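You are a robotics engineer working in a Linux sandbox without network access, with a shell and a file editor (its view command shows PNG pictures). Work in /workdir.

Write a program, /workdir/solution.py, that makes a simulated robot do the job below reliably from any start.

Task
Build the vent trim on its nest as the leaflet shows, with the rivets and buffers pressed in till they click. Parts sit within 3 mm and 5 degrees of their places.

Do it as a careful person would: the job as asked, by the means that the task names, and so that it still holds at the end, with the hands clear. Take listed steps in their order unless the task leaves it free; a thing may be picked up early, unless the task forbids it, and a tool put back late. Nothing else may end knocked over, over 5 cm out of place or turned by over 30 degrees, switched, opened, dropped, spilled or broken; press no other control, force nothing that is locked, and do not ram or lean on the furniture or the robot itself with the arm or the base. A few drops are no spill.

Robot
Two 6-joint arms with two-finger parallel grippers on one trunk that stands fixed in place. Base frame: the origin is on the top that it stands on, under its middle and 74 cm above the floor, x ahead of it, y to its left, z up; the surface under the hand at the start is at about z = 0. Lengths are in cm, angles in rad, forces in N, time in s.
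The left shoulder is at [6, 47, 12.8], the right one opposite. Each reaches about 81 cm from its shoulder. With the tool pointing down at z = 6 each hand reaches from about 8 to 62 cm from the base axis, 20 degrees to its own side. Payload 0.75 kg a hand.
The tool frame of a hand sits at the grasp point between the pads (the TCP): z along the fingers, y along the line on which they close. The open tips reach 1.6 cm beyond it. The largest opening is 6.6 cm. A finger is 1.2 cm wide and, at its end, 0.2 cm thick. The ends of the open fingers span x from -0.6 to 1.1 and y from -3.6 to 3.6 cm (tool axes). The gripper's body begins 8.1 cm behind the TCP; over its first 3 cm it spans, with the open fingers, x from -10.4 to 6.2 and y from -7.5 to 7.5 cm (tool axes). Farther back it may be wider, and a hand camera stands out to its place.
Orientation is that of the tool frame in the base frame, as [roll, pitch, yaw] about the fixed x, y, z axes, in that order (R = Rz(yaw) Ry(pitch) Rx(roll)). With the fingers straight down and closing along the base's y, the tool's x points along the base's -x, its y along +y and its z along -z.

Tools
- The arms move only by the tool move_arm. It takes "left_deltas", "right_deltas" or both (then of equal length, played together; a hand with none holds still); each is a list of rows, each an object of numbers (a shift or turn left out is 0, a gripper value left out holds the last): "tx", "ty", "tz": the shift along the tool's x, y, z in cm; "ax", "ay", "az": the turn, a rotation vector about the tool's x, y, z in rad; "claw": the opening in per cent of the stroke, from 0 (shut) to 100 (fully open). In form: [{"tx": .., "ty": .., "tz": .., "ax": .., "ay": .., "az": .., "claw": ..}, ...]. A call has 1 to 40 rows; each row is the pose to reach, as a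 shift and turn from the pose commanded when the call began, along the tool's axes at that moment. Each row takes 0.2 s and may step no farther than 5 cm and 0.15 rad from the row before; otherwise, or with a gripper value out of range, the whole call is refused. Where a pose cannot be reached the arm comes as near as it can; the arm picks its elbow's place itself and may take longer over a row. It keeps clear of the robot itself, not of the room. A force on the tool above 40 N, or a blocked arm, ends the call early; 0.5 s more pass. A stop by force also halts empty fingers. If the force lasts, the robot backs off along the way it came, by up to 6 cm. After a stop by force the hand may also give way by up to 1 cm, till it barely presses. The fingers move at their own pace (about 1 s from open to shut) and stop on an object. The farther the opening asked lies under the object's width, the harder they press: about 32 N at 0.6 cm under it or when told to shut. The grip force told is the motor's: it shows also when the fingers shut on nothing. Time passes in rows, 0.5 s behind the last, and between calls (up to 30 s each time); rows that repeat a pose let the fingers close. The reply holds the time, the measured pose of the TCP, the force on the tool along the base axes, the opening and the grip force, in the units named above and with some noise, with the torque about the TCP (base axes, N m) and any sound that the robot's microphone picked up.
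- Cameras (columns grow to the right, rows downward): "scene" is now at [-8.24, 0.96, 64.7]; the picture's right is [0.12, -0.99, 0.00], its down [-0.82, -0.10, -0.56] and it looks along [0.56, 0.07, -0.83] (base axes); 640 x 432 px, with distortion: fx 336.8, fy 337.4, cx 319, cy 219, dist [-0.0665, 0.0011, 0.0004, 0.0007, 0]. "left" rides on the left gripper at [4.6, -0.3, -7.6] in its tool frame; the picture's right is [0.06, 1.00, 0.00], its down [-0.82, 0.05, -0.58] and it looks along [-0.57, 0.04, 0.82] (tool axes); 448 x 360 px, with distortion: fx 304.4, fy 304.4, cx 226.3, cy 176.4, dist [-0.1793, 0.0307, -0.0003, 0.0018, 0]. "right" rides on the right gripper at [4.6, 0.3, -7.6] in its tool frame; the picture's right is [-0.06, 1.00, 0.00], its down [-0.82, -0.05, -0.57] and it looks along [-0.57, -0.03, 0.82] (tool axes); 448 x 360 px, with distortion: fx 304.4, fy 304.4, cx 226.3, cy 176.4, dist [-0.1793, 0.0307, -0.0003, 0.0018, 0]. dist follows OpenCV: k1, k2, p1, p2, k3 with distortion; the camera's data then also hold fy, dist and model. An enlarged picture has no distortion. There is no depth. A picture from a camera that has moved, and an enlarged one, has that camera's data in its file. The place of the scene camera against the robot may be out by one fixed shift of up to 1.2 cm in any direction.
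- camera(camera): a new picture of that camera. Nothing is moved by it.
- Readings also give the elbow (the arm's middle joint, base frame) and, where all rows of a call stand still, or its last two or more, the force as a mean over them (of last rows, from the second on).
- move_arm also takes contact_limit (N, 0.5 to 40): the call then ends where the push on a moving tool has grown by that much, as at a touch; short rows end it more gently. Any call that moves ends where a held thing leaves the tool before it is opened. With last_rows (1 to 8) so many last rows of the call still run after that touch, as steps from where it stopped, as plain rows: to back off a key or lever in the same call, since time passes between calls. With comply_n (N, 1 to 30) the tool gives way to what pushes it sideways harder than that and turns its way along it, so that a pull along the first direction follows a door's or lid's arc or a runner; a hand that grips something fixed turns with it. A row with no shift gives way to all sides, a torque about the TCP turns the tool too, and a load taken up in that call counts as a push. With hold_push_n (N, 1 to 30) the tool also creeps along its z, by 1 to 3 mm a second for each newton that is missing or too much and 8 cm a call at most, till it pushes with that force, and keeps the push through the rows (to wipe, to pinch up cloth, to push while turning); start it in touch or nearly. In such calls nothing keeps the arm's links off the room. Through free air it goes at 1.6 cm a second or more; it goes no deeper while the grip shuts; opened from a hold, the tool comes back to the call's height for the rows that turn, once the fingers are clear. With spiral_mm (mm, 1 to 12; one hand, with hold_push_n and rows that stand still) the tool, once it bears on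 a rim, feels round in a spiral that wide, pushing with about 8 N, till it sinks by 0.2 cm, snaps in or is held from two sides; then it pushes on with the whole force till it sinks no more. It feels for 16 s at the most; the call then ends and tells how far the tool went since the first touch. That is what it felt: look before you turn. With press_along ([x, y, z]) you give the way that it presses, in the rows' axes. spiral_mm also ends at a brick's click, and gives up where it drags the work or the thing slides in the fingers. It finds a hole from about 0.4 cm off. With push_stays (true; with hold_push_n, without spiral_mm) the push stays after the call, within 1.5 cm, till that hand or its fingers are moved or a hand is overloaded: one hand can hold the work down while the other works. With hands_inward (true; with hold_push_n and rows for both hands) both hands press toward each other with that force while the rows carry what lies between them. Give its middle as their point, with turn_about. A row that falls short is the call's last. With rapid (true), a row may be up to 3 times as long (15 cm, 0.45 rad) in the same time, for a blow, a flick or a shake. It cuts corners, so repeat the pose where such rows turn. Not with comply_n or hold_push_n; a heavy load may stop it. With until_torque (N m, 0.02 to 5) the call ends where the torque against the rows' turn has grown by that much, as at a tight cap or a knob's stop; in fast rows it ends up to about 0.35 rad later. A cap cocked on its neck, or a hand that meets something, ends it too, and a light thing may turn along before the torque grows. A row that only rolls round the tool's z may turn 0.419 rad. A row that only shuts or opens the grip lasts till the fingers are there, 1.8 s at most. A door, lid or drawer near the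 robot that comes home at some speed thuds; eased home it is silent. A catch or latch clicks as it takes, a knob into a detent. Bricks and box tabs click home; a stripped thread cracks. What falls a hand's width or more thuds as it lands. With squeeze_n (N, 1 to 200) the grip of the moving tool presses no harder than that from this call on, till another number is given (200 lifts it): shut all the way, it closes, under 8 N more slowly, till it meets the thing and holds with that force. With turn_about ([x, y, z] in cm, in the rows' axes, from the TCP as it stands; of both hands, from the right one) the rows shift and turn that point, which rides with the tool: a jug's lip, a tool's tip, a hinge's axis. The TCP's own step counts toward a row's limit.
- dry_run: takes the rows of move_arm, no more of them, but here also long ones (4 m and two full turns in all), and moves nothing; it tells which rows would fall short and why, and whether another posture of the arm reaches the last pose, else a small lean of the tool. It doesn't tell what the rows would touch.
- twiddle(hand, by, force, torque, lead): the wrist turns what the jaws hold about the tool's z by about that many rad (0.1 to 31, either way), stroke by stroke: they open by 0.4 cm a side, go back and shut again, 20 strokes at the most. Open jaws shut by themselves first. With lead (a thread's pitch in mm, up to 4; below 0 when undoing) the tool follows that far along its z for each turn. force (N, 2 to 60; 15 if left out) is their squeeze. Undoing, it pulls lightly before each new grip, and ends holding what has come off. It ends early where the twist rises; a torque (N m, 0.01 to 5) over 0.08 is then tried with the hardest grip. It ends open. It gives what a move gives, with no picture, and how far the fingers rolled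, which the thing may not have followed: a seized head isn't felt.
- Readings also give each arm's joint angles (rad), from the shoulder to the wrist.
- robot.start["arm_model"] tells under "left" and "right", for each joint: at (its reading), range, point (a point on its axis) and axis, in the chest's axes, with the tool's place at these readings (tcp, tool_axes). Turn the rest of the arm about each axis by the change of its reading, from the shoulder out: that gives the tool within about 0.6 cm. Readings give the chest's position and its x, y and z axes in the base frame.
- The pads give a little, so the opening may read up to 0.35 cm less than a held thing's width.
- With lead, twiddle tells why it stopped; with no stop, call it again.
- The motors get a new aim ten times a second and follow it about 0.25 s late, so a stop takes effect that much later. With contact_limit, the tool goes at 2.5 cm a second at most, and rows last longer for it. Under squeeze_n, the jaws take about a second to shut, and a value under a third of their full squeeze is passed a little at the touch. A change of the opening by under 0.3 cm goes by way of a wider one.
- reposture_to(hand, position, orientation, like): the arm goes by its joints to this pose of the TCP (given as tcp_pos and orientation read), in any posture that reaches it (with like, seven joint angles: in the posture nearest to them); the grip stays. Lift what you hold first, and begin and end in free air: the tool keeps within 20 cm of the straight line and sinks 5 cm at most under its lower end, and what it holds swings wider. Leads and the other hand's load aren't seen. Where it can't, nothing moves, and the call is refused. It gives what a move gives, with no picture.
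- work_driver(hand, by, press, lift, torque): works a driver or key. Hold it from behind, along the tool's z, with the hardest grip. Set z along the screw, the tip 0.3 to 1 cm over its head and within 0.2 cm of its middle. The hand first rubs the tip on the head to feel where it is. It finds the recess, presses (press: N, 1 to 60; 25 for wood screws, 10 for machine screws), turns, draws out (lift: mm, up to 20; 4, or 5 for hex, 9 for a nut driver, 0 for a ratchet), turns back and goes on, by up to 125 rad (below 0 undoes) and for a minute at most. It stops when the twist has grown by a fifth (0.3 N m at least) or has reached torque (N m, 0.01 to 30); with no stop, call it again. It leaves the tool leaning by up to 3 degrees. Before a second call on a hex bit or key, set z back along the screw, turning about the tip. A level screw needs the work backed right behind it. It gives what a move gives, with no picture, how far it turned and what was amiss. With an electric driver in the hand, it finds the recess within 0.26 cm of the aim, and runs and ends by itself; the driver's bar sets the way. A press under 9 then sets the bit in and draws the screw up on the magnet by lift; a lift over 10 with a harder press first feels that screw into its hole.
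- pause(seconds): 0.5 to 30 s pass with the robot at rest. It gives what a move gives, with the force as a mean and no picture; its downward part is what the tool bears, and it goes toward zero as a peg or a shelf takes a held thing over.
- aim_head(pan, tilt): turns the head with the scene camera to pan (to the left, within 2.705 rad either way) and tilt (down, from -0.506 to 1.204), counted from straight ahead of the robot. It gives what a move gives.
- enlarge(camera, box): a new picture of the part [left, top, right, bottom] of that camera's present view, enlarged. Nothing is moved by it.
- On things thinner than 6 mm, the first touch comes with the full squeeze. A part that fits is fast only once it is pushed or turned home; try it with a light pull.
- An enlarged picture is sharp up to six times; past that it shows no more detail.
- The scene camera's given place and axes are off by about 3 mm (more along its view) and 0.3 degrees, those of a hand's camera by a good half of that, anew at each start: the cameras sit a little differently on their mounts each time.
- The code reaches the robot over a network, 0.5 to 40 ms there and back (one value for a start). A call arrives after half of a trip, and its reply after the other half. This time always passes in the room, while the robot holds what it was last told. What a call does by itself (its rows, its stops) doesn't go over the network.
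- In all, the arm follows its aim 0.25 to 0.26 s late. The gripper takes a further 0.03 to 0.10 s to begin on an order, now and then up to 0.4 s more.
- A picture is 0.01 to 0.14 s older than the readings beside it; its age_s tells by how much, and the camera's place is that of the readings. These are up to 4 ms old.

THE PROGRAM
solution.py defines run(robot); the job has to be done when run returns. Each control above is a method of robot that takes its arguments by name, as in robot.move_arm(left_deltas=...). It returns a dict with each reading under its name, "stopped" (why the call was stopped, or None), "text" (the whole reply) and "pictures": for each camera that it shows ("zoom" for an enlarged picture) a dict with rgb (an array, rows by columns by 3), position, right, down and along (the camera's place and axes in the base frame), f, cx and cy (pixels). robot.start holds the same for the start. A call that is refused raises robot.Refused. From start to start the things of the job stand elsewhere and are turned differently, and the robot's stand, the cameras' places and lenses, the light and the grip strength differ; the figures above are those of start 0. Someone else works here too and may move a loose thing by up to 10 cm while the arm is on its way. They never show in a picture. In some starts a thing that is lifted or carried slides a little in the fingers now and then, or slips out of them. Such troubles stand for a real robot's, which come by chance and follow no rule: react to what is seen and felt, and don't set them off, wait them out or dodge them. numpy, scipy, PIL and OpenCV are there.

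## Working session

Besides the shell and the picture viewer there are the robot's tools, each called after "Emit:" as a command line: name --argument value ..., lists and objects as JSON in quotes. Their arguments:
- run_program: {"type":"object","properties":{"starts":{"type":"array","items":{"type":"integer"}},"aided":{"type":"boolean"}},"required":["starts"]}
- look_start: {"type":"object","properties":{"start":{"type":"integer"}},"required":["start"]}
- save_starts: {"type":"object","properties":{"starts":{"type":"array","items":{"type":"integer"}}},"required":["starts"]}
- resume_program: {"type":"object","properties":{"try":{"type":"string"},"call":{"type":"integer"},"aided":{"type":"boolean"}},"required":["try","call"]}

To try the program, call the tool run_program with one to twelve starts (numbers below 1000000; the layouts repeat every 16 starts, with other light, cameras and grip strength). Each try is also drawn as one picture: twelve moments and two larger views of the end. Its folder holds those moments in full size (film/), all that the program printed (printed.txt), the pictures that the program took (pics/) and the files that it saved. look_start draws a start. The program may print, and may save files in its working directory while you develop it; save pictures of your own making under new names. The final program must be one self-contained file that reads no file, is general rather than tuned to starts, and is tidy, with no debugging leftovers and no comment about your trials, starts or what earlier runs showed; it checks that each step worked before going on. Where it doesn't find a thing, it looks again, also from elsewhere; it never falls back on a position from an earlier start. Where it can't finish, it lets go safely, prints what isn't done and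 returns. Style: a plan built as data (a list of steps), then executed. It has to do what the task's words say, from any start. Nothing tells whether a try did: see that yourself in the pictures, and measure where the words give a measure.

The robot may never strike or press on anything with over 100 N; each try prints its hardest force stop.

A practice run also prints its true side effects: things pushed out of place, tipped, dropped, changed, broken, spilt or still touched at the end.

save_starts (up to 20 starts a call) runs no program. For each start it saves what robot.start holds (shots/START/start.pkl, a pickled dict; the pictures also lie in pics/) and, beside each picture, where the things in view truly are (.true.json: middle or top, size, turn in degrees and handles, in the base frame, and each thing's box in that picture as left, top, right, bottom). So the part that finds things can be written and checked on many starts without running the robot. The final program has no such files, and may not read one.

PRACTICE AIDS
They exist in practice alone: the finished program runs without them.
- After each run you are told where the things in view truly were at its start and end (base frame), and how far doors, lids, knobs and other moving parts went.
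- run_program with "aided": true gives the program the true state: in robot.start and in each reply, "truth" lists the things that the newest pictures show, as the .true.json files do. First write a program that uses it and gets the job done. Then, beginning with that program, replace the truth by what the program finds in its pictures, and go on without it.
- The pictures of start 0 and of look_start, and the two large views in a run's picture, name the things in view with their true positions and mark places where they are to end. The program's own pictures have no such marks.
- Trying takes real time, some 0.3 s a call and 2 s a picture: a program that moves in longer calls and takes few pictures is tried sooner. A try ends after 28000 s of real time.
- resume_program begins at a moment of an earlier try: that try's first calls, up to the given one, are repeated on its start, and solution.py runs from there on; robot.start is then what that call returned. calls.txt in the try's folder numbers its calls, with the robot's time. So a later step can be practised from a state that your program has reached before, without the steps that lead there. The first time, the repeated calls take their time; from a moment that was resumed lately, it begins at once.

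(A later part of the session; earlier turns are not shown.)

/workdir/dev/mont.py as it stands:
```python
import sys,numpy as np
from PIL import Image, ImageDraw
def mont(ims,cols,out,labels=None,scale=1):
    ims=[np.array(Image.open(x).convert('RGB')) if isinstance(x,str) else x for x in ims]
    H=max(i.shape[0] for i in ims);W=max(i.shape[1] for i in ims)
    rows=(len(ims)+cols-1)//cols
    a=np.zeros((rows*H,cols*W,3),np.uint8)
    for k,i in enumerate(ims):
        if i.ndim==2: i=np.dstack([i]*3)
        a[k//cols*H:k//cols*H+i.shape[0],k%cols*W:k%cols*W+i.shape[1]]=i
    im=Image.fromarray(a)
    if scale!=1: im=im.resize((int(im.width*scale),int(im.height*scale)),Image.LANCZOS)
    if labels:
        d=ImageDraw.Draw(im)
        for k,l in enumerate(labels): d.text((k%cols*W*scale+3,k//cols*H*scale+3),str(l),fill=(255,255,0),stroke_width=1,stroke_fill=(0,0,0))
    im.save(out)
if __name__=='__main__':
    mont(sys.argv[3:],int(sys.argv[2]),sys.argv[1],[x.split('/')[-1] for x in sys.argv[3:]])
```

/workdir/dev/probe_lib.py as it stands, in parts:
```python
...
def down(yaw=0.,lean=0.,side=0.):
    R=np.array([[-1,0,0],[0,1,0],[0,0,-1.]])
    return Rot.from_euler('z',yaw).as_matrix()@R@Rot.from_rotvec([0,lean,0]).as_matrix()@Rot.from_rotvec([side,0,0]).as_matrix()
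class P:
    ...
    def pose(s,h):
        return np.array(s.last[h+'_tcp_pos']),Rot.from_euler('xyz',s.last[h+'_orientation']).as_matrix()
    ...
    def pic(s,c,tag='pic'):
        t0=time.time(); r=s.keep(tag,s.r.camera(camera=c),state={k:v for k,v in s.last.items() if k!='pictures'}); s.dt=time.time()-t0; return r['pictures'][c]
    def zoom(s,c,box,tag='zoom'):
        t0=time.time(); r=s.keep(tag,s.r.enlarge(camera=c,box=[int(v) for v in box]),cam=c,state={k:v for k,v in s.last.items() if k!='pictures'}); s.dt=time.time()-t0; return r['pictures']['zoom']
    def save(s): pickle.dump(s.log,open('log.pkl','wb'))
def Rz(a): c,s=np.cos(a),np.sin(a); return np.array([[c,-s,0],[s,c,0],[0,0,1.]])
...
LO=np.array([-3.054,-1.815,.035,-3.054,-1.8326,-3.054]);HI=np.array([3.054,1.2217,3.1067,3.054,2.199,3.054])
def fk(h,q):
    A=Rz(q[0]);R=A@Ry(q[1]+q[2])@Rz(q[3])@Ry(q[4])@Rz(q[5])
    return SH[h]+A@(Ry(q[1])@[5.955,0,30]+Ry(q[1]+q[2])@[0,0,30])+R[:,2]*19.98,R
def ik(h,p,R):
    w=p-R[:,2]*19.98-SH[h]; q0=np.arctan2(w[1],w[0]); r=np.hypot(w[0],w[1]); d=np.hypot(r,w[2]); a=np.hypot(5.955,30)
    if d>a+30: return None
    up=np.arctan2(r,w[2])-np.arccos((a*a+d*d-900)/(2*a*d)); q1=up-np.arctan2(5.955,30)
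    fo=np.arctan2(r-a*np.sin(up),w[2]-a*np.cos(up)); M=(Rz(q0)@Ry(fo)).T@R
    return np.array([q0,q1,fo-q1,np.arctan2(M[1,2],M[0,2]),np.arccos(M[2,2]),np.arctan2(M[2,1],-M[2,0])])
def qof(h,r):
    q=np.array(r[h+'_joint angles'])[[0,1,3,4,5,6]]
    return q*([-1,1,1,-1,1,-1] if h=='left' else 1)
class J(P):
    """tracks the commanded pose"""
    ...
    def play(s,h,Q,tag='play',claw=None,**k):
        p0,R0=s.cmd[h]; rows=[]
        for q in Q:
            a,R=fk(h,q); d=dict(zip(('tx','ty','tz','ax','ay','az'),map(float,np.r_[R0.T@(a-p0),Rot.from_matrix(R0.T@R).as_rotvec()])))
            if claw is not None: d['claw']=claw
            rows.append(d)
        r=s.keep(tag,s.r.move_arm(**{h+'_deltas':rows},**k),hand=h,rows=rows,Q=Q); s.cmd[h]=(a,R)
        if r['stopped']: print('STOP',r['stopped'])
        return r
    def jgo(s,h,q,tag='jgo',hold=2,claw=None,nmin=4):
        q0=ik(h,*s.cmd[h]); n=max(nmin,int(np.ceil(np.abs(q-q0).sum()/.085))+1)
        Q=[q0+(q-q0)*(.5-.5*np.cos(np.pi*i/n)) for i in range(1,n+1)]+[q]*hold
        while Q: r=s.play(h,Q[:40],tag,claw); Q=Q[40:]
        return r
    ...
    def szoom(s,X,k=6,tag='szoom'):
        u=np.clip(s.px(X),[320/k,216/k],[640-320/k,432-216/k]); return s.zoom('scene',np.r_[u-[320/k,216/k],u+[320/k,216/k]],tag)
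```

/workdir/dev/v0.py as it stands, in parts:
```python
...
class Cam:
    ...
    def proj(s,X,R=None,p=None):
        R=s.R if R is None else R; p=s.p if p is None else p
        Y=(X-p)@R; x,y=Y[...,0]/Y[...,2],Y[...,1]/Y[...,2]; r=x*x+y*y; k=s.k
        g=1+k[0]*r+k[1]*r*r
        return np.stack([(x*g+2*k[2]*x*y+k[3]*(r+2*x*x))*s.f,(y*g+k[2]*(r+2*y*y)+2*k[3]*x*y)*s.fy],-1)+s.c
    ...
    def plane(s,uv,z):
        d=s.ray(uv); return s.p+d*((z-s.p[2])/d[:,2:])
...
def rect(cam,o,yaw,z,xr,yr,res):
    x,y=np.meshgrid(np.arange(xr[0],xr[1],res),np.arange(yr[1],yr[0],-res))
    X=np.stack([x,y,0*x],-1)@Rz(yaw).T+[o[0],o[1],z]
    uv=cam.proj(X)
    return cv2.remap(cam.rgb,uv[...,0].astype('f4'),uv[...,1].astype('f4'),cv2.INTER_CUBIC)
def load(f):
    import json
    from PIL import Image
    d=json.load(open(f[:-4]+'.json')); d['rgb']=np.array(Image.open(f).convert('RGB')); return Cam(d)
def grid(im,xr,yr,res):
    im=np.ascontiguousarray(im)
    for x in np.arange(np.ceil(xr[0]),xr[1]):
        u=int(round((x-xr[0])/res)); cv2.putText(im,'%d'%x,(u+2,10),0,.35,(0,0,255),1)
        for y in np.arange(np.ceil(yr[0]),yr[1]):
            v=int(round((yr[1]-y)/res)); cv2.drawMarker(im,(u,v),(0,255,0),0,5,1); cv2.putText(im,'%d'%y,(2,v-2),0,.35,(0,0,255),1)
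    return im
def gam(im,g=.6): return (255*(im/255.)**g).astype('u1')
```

View /tmp/a.png

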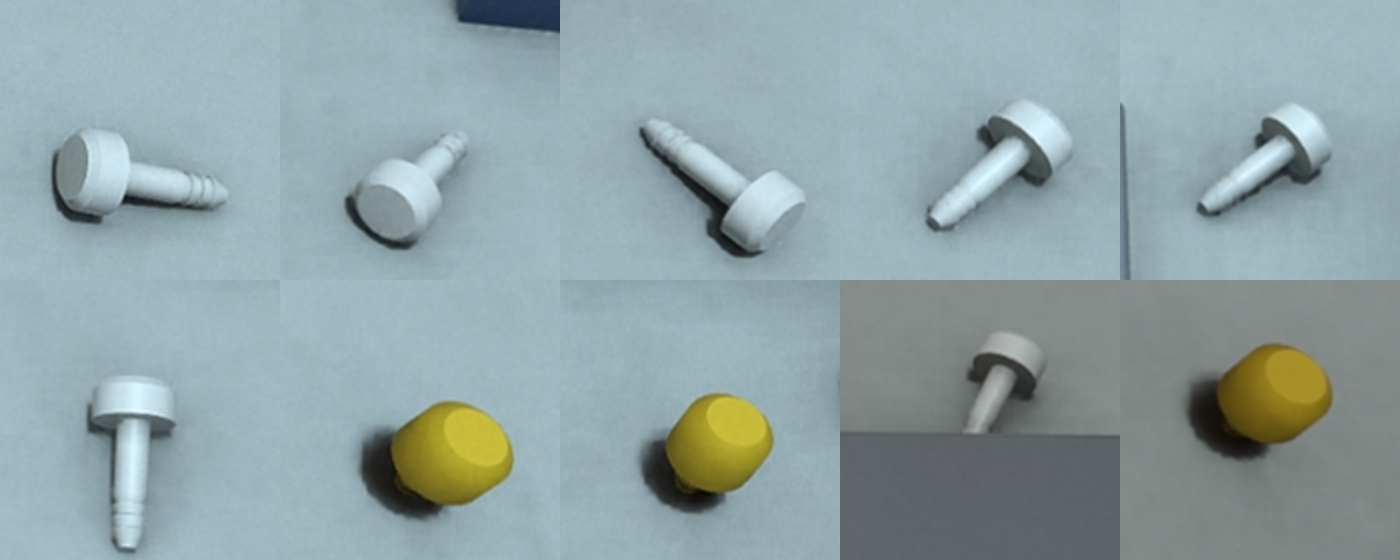

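View /tmp/b.png

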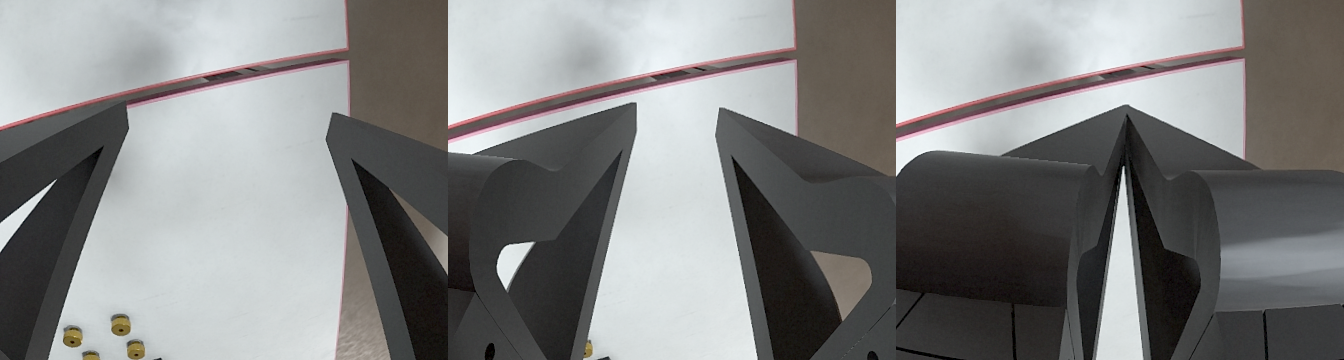

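```bash
cd /workdir; cat dev/probe_lib.py > solution.py; cat >> solution.py <<'E'
OFF=np.array([19.3,-2.6,-6.7,-58,-38.5,-29.8])/1e3; BASE=np.array([-1.02,.19,-.18])
def run(robot):
    p=J(robot); h='right'
    try:
        p.jgo('left',ik('left',np.array([30,55,28]),down(.3)))
        p.jgo(h,ik(h,np.array([30,-52,28]),down(-.2)))
        for y in range(3):
            for x in range(3): p.zoom('scene',[x*213,y*144,x*213+214,y*144+144],'tile')
        def look(tag,c,yaw,lean,d,ks):
            R=down(yaw,lean); cam=np.array(c)-R@[-.57,0,.82]*d+R@[-.82,0,-.57]*d*.2
            q=ik(h,cam-R@[4.6,.3,-7.6]-BASE,R)
            if q is None or (q<LO+.05).any() or (q>HI-.05).any() or q[4]<.15 or fk(h,q)[0][2]<4: print('skip',tag,yaw,lean,q); return
            q0=ik(h,*p.cmd[h]); a,A=fk(h,(q+q0)/2); m=ik(h,np.array([min(a[0],30),a[1],16]),A)
            if m is not None and m[4]>.2 and abs(m-(q+q0)/2).max()<1: p.jgo(h,m,hold=0)
            p.jgo(h,q-OFF); p.pic(h,tag)
            for k in ks: p.zoom(h,[228-224/k,max(0,117-180/k),228+224/k,max(0,117-180/k)+360/k],tag)
        for yaw,lean in ((0,.5),(1.6,0),(-1.2,.2),(2.8,.3),(.6,-.3)): look('holder',[37,-24,1.6],yaw,lean,24,[1.5])
        look('buffer',[38.8,-13.6,.7],0,.4,18,[5])
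        look('rivet',[23.5,-24.3,.5],0,.4,16,[5])
        look('rivet',[23.5,-24.3,.5],-.2,-.5,22,[6])
        look('long',[25.9,-31.7,.8],1.57,.4,20,[2.3])
        look('long',[25.9,-31.7,.8],1.57,-.45,22,[2.5])
        look('long',[25.9,-31.7,.8],0,-.4,24,[4])
        look('short',[21.4,-14.1,.8],1.26,.4,20,[2.3])
        look('short',[21.4,-14.1,.8],1.26,-.45,22,[2.5])
        look('pin',[33.5,-7.5,1.8],1.2,-.5,22,[2,5])
        look('pin',[33.5,-7.5,1.8],.2,-.4,22,[2,5])
        look('bar',[11.1,-5,.6],1.9,-.4,22,[2.5])
        look('bar',[11.1,-4,.6],3.0,-.1,22,[2.])
        look('leaflet',[54,-15,12],1.35,-.75,45,[])
        p.jgo(h,ik(h,np.array([28,-25,22]),down(.8,-.3)))
        t=np.array([18,-2,26.]); v=t-[-8.2,.6,64.7]; v/=np.linalg.norm(v); z=np.array([-.5,1,0]); z=z-v*(z@v); z/=np.linalg.norm(z)
        R=np.c_[np.cross(v,z),v,z]
        for a in (0,np.pi/2):
            q=ik(h,t-BASE,R@Rz(a)); print(q)
            p.jgo(h,q-OFF)
            for w in (100,0):
                p.play(h,[q-OFF]*7,claw=w)
                p.szoom(t-z*11,2,'grip'); p.szoom(t-z*3,6,'grip')
    finally: p.save()
E
```

```text
(no output)
```

Emit:
run_program --starts '[2]' --aided true

```text
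start 2: the program ran to its end; ended at 268 s after 104 calls; force stops 0; side effects: none; picture: runs/007_start2/film.png
truly, at the start (base frame, cm): trim carrier middle [16.4, 26.0, 0.9], turned 28.0 degrees; red rim middle [41.4, 49.6, 0.6], turned -99.0 degrees; closing bar middle [11.1, 0.2, 0.6], turned -92.0 degrees; short vane middle [21.4, -14.1, 0.8], turned -108.0 degrees; long vane middle [25.9, -31.7, 0.8], turned 89.0 degrees; long vane middle [50.3, -35.5, 0.8], turned 30.0 degrees; short vane middle [22.4, -40.5, 0.8], turned 121.0 degrees; push rivet middle [23.5, -24.3, 0.5], turned 169.0 degrees; push rivet middle [45.6, -17.9, 0.5], turned -168.0 degrees; push rivet middle [13.0, -25.8, 0.5], turned -34.0 degrees; push rivet middle [47.0, -27.5, 0.5], turned -108.0 degrees; push rivet middle [46.9, -2.3, 0.5], turned 6.0 degrees; push rivet middle [36.5, -37.2, 0.5], turned -71.0 degrees; rubber buffer middle [42.9, -5.2, 1.2], turned -137.0 degrees; rubber buffer middle [38.8, -13.6, 0.7], turned 179.0 degrees; rivet holder middle [37.0, -24.0, 0.8], turned -90.0 degrees
truly, at the end (base frame, cm): trim carrier middle [16.4, 26.0, 0.9], turned 28.0 degrees; red rim middle [41.4, 49.6, 0.6], turned -99.0 degrees; closing bar middle [11.1, 0.2, 0.6], turned -92.0 degrees; short vane middle [21.4, -14.1, 0.8], turned -108.0 degrees; long vane middle [25.9, -31.7, 0.8], turned 89.0 degrees; short vane middle [22.4, -40.5, 0.8], turned 121.0 degrees; push rivet middle [23.5, -24.3, 0.5], turned 169.0 degrees; push rivet middle [45.6, -17.9, 0.5], turned -168.0 degrees; push rivet middle [13.0, -25.8, 0.5], turned -34.0 degrees; push rivet middle [46.9, -2.3, 0.5], turned 6.0 degrees; push rivet middle [36.5, -37.2, 0.5], turned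 -71.0 degrees; rubber buffer middle [42.9, -5.2, 1.2], turned -137.0 degrees; rivet holder middle [37.0, -24.0, 0.8], turned -90.0 degrees
```

```bash
cd /workdir; cat runs/007*/out.txt | cut -c1-200; cat > /tmp/t.py <<'E'
import sys; sys.path.insert(0,'/workdir/dev')
from v0 import *
L=pickle.load(open(f'/workdir/runs/007_start2/log.pkl','rb'))
E=[e for e in L if e['tag'] in('buffer','rivet','long','short','pin','bar') and 'zoom' in e['r']['pictures'] or e['tag']=='leaflet']
E=[e for i,e in enumerate(E) if i not in (6,10,13)]
mont([gam(list(e['r']['pictures'].values())[0]['rgb'],.8) for e in E],3,'/tmp/a.png')
E
python3 /tmp/t.py
```

```text
STOP stopped in row 22 (right hand): the arm was blocked (upper arm on something outside); the commanded pose is now the measured one
[ 0.951 -0.038  2.007  1.551  0.884  2.296]
[ 0.951 -0.038  2.007  1.551  0.884 -2.417]
```

View /tmp/a.png

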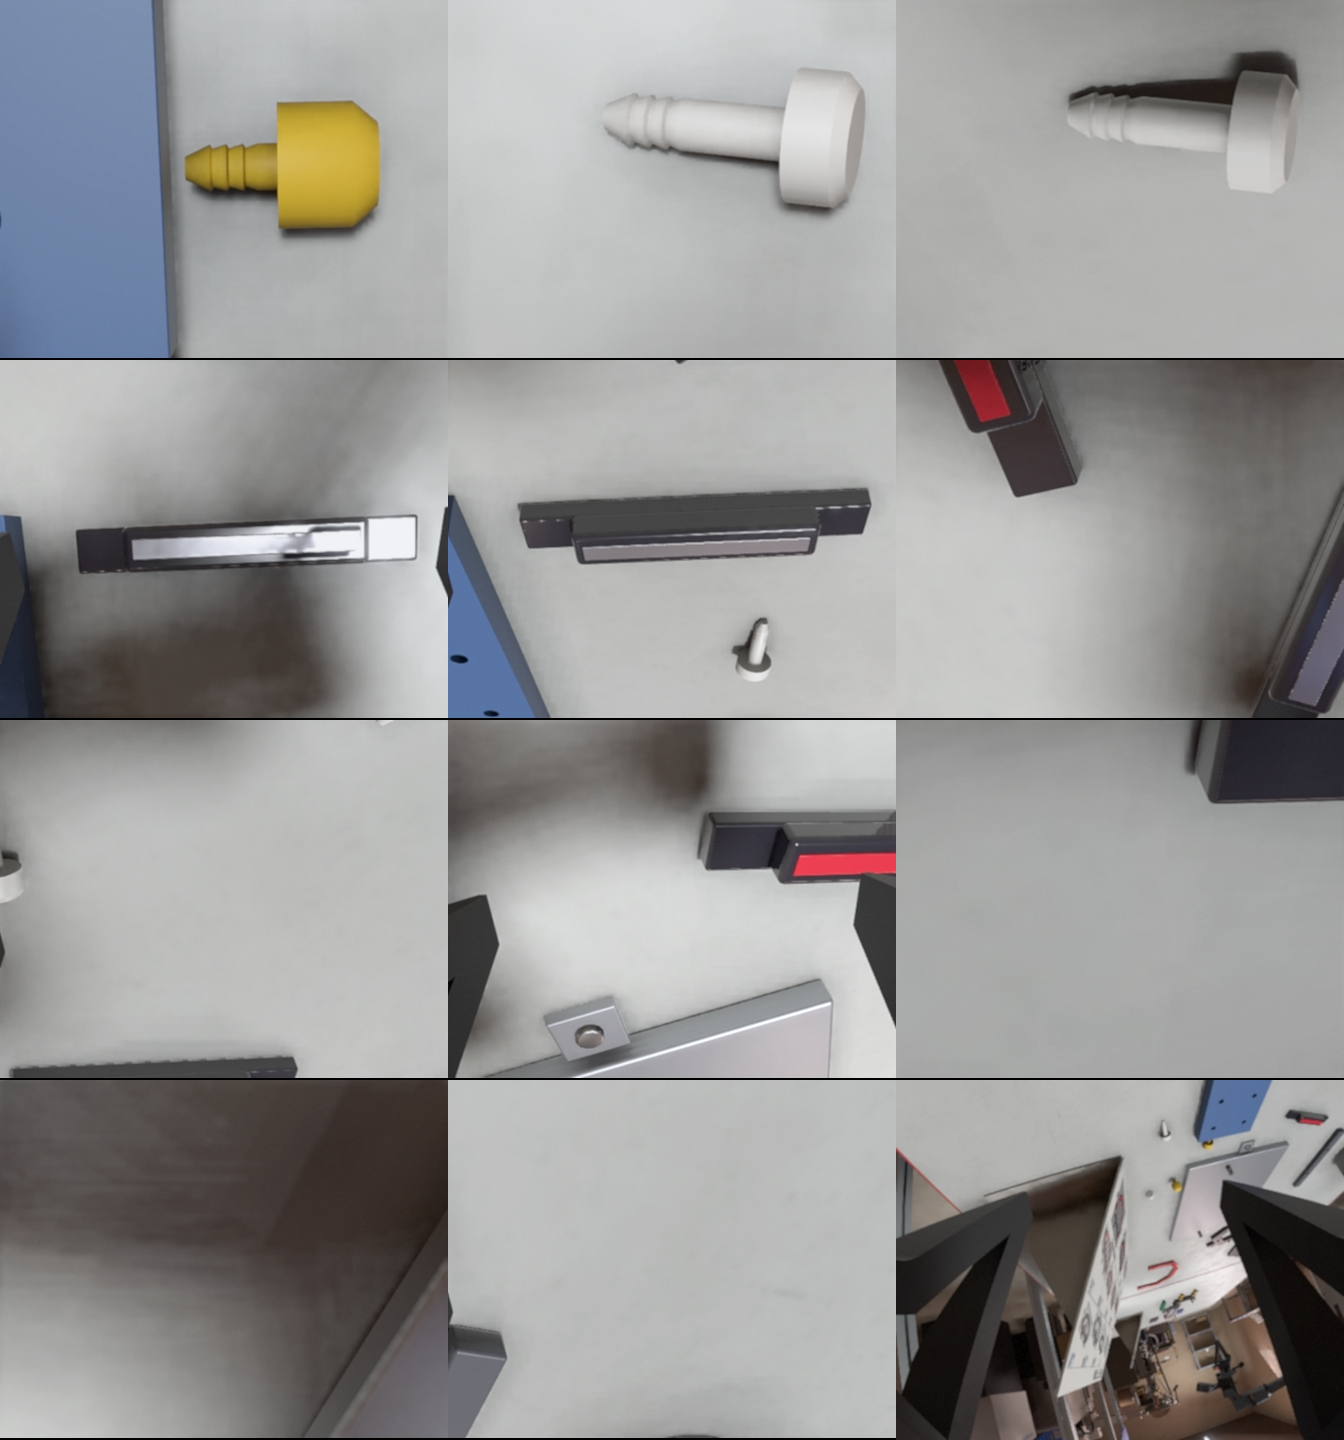

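```bash
cd /workdir; cat > /tmp/t.py <<'E'
import sys; sys.path.insert(0,'/workdir/dev')
from v0 import *
L=pickle.load(open(f'/workdir/runs/007_start2/log.pkl','rb'))
for e in L:
    if e['r']['stopped']: print(qof('right',e['r']),e['r']['right_elbow'],e['r']['right_tcp_pos'],e['Q'][-1],e['r']['right_contact_force'])
for st in (2,13,14,18):
    L=pickle.load(open(f'/workdir/runs/005_start{st}/log.pkl','rb'))
    print(min(e['r']['right_elbow'] for e in L if 'right_elbow' in e['r']))
E
python3 /tmp/t.py
python3 - <<'E'
s=open('/workdir/dev/probe_lib.py').read()
s=s.replace("if r['stopped']: print('STOP',r['stopped'])","if r['stopped']: print('STOP',r['stopped']); s.cmd[h]=s.pose(h)")
open('/workdir/dev/probe_lib.py','w').write(s)
t=open('/workdir/solution.py').read(); t=t[t.index('OFF=np'):]
t='\n'.join(l for l in t.split('\n') if not any(k in l for k in ("look('long'","look('rivet'","look('buffer'","look('holder'","'tile'","for y in range(3)","look('leaflet'")))
t=t.replace("or q[4]<.15 or","or q[4]<.15 or q[1]<-.8 or")
t=t.replace("    finally","""        for pan,tilt in ((-2.5,.6),(-1.5,.5),(-.6,.4),(.6,.4),(1.5,.5),(2.5,.6)):
            robot.aim_head(pan=pan,tilt=tilt); p.pic('scene','room')
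    finally""")
open('/workdir/solution.py','w').write(s+t)
E
```

```text
[ 0.895 -0.602  2.438 -0.171  1.34   0.689] [-1.51, -56.4, 40.91] [18.78, -36.37, 13.36] [ 1.371 -0.65   2.542 -0.361  1.255  1.555] [2.4, 0.5, -0.5]
[-3.41, -53.21, 41.2]
[-7.82, -48.49, 40.1]
[-8.5, -46.42, 39.71]
[-3.3, -53.21, 41.31]
```

Emit:
run_program --starts '[2]' --aided true

```text
start 2: the program ran to its end; ended at 125 s after 58 calls; force stops 0; side effects: none; picture: runs/008_start2/film.png
truly, at the start (base frame, cm): trim carrier middle [16.4, 26.0, 0.9], turned 28.0 degrees; red rim middle [41.4, 49.6, 0.6], turned -99.0 degrees; closing bar middle [11.1, 0.2, 0.6], turned -92.0 degrees; short vane middle [21.4, -14.1, 0.8], turned -108.0 degrees; long vane middle [25.9, -31.7, 0.8], turned 89.0 degrees; long vane middle [50.3, -35.5, 0.8], turned 30.0 degrees; short vane middle [22.4, -40.5, 0.8], turned 121.0 degrees; push rivet middle [23.5, -24.3, 0.5], turned 169.0 degrees; push rivet middle [45.6, -17.9, 0.5], turned -168.0 degrees; push rivet middle [13.0, -25.8, 0.5], turned -34.0 degrees; push rivet middle [47.0, -27.5, 0.5], turned -108.0 degrees; push rivet middle [46.9, -2.3, 0.5], turned 6.0 degrees; push rivet middle [36.5, -37.2, 0.5], turned -71.0 degrees; rubber buffer middle [42.9, -5.2, 1.2], turned -137.0 degrees; rubber buffer middle [38.8, -13.6, 0.7], turned 179.0 degrees; rivet holder middle [37.0, -24.0, 0.8], turned -90.0 degrees
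truly, at the end (base frame, cm): red rim middle [41.4, 49.6, 0.6], turned -99.0 degrees; push rivet middle [45.6, -17.9, 0.5], turned -168.0 degrees; push rivet middle [46.9, -2.3, 0.5], turned 6.0 degrees; rubber buffer middle [42.9, -5.2, 1.2], turned -137.0 degrees; rubber buffer middle [38.8, -13.6, 0.7], turned 179.0 degrees; rivet holder middle [37.0, -24.0, 0.8], turned -90.0 degrees
```

```bash
cd /workdir; cat runs/008*/out.txt | cut -c1-200; cat > /tmp/t.py <<'E'
import sys; sys.path.insert(0,'/workdir/dev')
from v0 import *
L=pickle.load(open(f'/workdir/runs/008_start2/log.pkl','rb'))
g=lambda e:list(e['r']['pictures'].values())[0]['rgb']
E=[e for e in L if e['tag'] in('short','pin','bar') and 'zoom' in e['r']['pictures']]
mont([gam(g(E[i]),.8) for i in (0,1,2,3,5,6)],3,'/tmp/a.png',scale=.9)
mont([gam(g(e),.6) for e in L if e['tag']=='room'],3,'/tmp/b.png',scale=.7)
E
python3 /tmp/t.py
```

```text
[ 0.951 -0.038  2.007  1.551  0.884  2.296]
[ 0.951 -0.038  2.007  1.551  0.884 -2.417]
```

View /tmp/a.png

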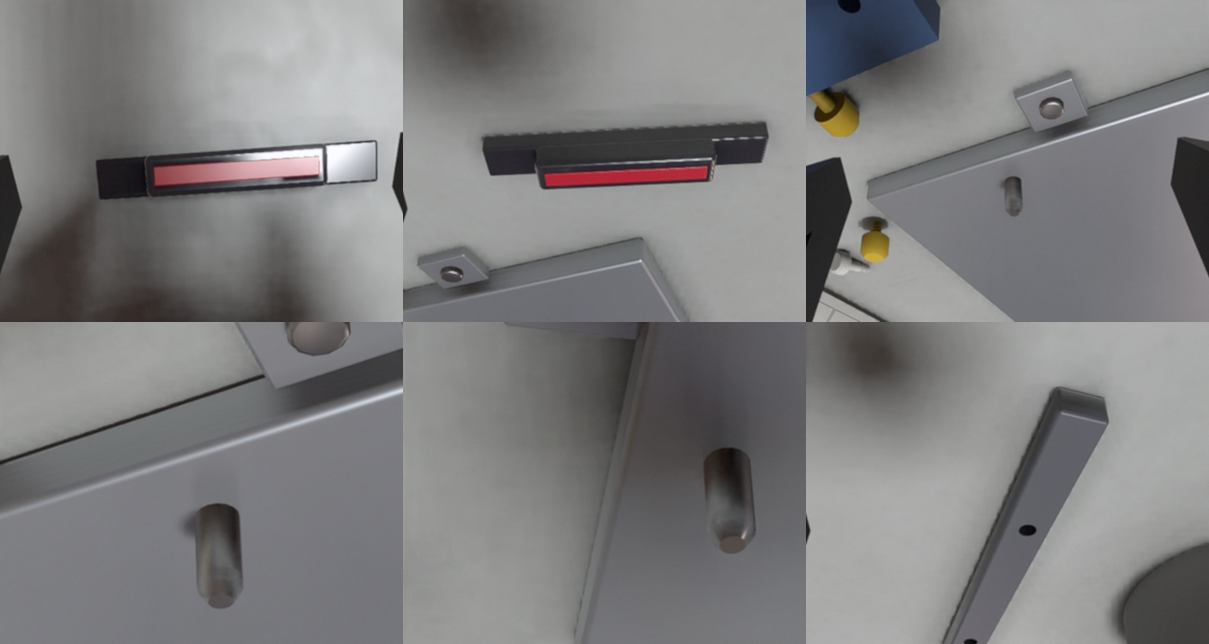

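View /tmp/b.png

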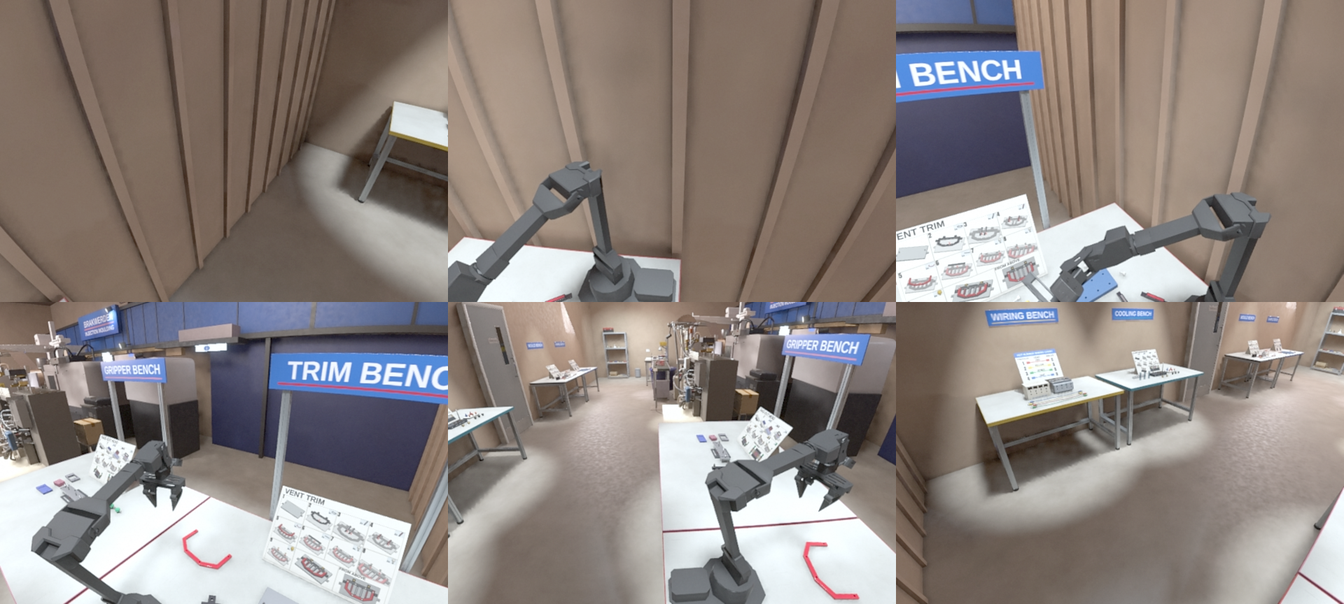

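```bash
cd /workdir; cat > /tmp/t.py <<'E'
import sys; sys.path.insert(0,'/workdir/dev')
from v0 import *
OFF=np.array([19.3,-2.6,-6.7,-58,-38.5,-29.8])/1e3; BASE=np.array([-1.02,.19,-.18])
L=pickle.load(open(f'/workdir/runs/008_start2/log.pkl','rb'))
E=[e for e in L if e['tag']=='grip']; ims=[]
for i,e in enumerate(E):
    c=Cam(e['r']['pictures']['zoom']); c.p=c.p+[.47,-.07,.2]
    p,R=fk('right',qof('right',e['state'])+OFF); p=p+BASE
    xr,yr,res=((-24,3),(-11.5,9),.042) if i%2==0 else ((-7,2.5),(-2.5,3),.0148)
    x,y=np.meshgrid(np.arange(xr[0],xr[1],res),np.arange(yr[1],yr[0],-res))
    uv=c.proj(p+x[...,None]*R[:,2]+y[...,None]*R[:,0 if i<4 else 1])
    ims.append(grid(gam(cv2.remap(c.rgb,uv[...,0].astype('f4'),uv[...,1].astype('f4'),cv2.INTER_CUBIC),.55),xr,yr,res)[:,:640])
    print(e['state']['right_width'],R.T@(c.p-p))
mont([np.vstack([ims[2],ims[3]]),np.vstack([ims[4],ims[7]])],2,'/tmp/a.png')
E
python3 /tmp/t.py
```

```text
6.59 [  1.123 -46.666  -0.525]
6.59 [  1.123 -46.666  -0.525]
0.0 [  1.238 -46.823  -0.689]
0.0 [  1.238 -46.823  -0.689]
6.55 [-47.105  -0.718  -0.929]
6.55 [-47.105  -0.718  -0.929]
0.0 [-46.991  -0.757  -0.78 ]
0.0 [-46.991  -0.757  -0.78 ]
```

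View /tmp/a.png

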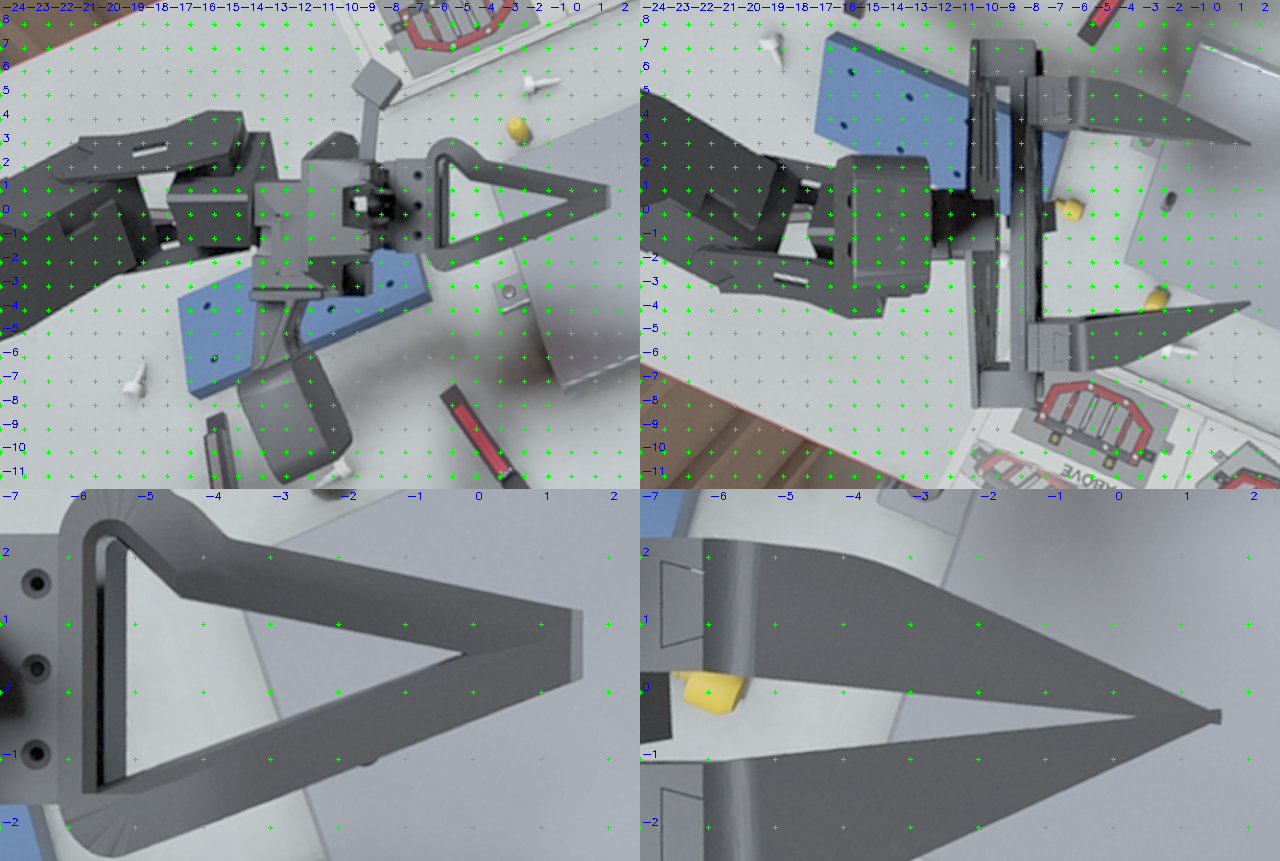

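```bash
cd /workdir; cat > /tmp/t.py <<'E'
import sys; sys.path.insert(0,'/workdir/dev')
from v0 import *
def ld(n):
    c=load(f'runs/003_start2/pics/{n:03d}_zoom.png'); c.p=c.p+[.47,-.07,.2]; return c
c=ld(10)
print('nest top',c.plane([[83,55.5],[581,85],[582.5,376],[17,338]],1.0).tolist())
print('bottom',c.plane([[581,386.5]],0),'pins',c.plane([[91,155],[550,183]],1.0),'ear',c.plane([[583,222],[621,224],[622,260]],.5),c.plane([[604,241]],.7))
c=ld(12); print('bar',c.plane([[220.5,175.5],[440,198.5],[84,141],[585,194]],1.1).tolist())
c=ld(9); a=grid(rect(c,[41.4,49.6],np.radians(-99),1.1,(-12.5,12.5),(-7,7),.03),(-12.5,12.5),(-7,7),.03)
c=ld(1); 
mont([a,c.rgb],2,'/tmp/a.png',scale=1)
from PIL import Image
Image.open('/tmp/a.png').crop((0,0,834+640,467)).save('/tmp/a.png')
E
python3 /tmp/t.py | python3 -c "
import sys,re
print(re.sub(r'(\.\d\d)\d+',r'\1',sys.stdin.read()))"
```

```text
nest top [[41.13, 20.42, 1.0], [41.13, -8.52, 0.99], [22.83, -8.33, 0.99], [22.81, 20.38, 1.00]]
bottom [[22.72 -8.39   0.   ]] pins [[34.23 18.68  1.   ]
 [34.26 -6.73  1.   ]] ear [[ 32.20  -8.56   0.5  ]
 [ 32.23  -10.61   0.5  ]
 [ 29.98 -10.60   0.5  ]] [[30.97  -9.64  0.7  ]]
bar [[11.35, 4.28, 1.10], [11.11, -3.68, 1.10], [12.23, 9.41, 1.10], [11.66, -8.91, 1.10]]
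```

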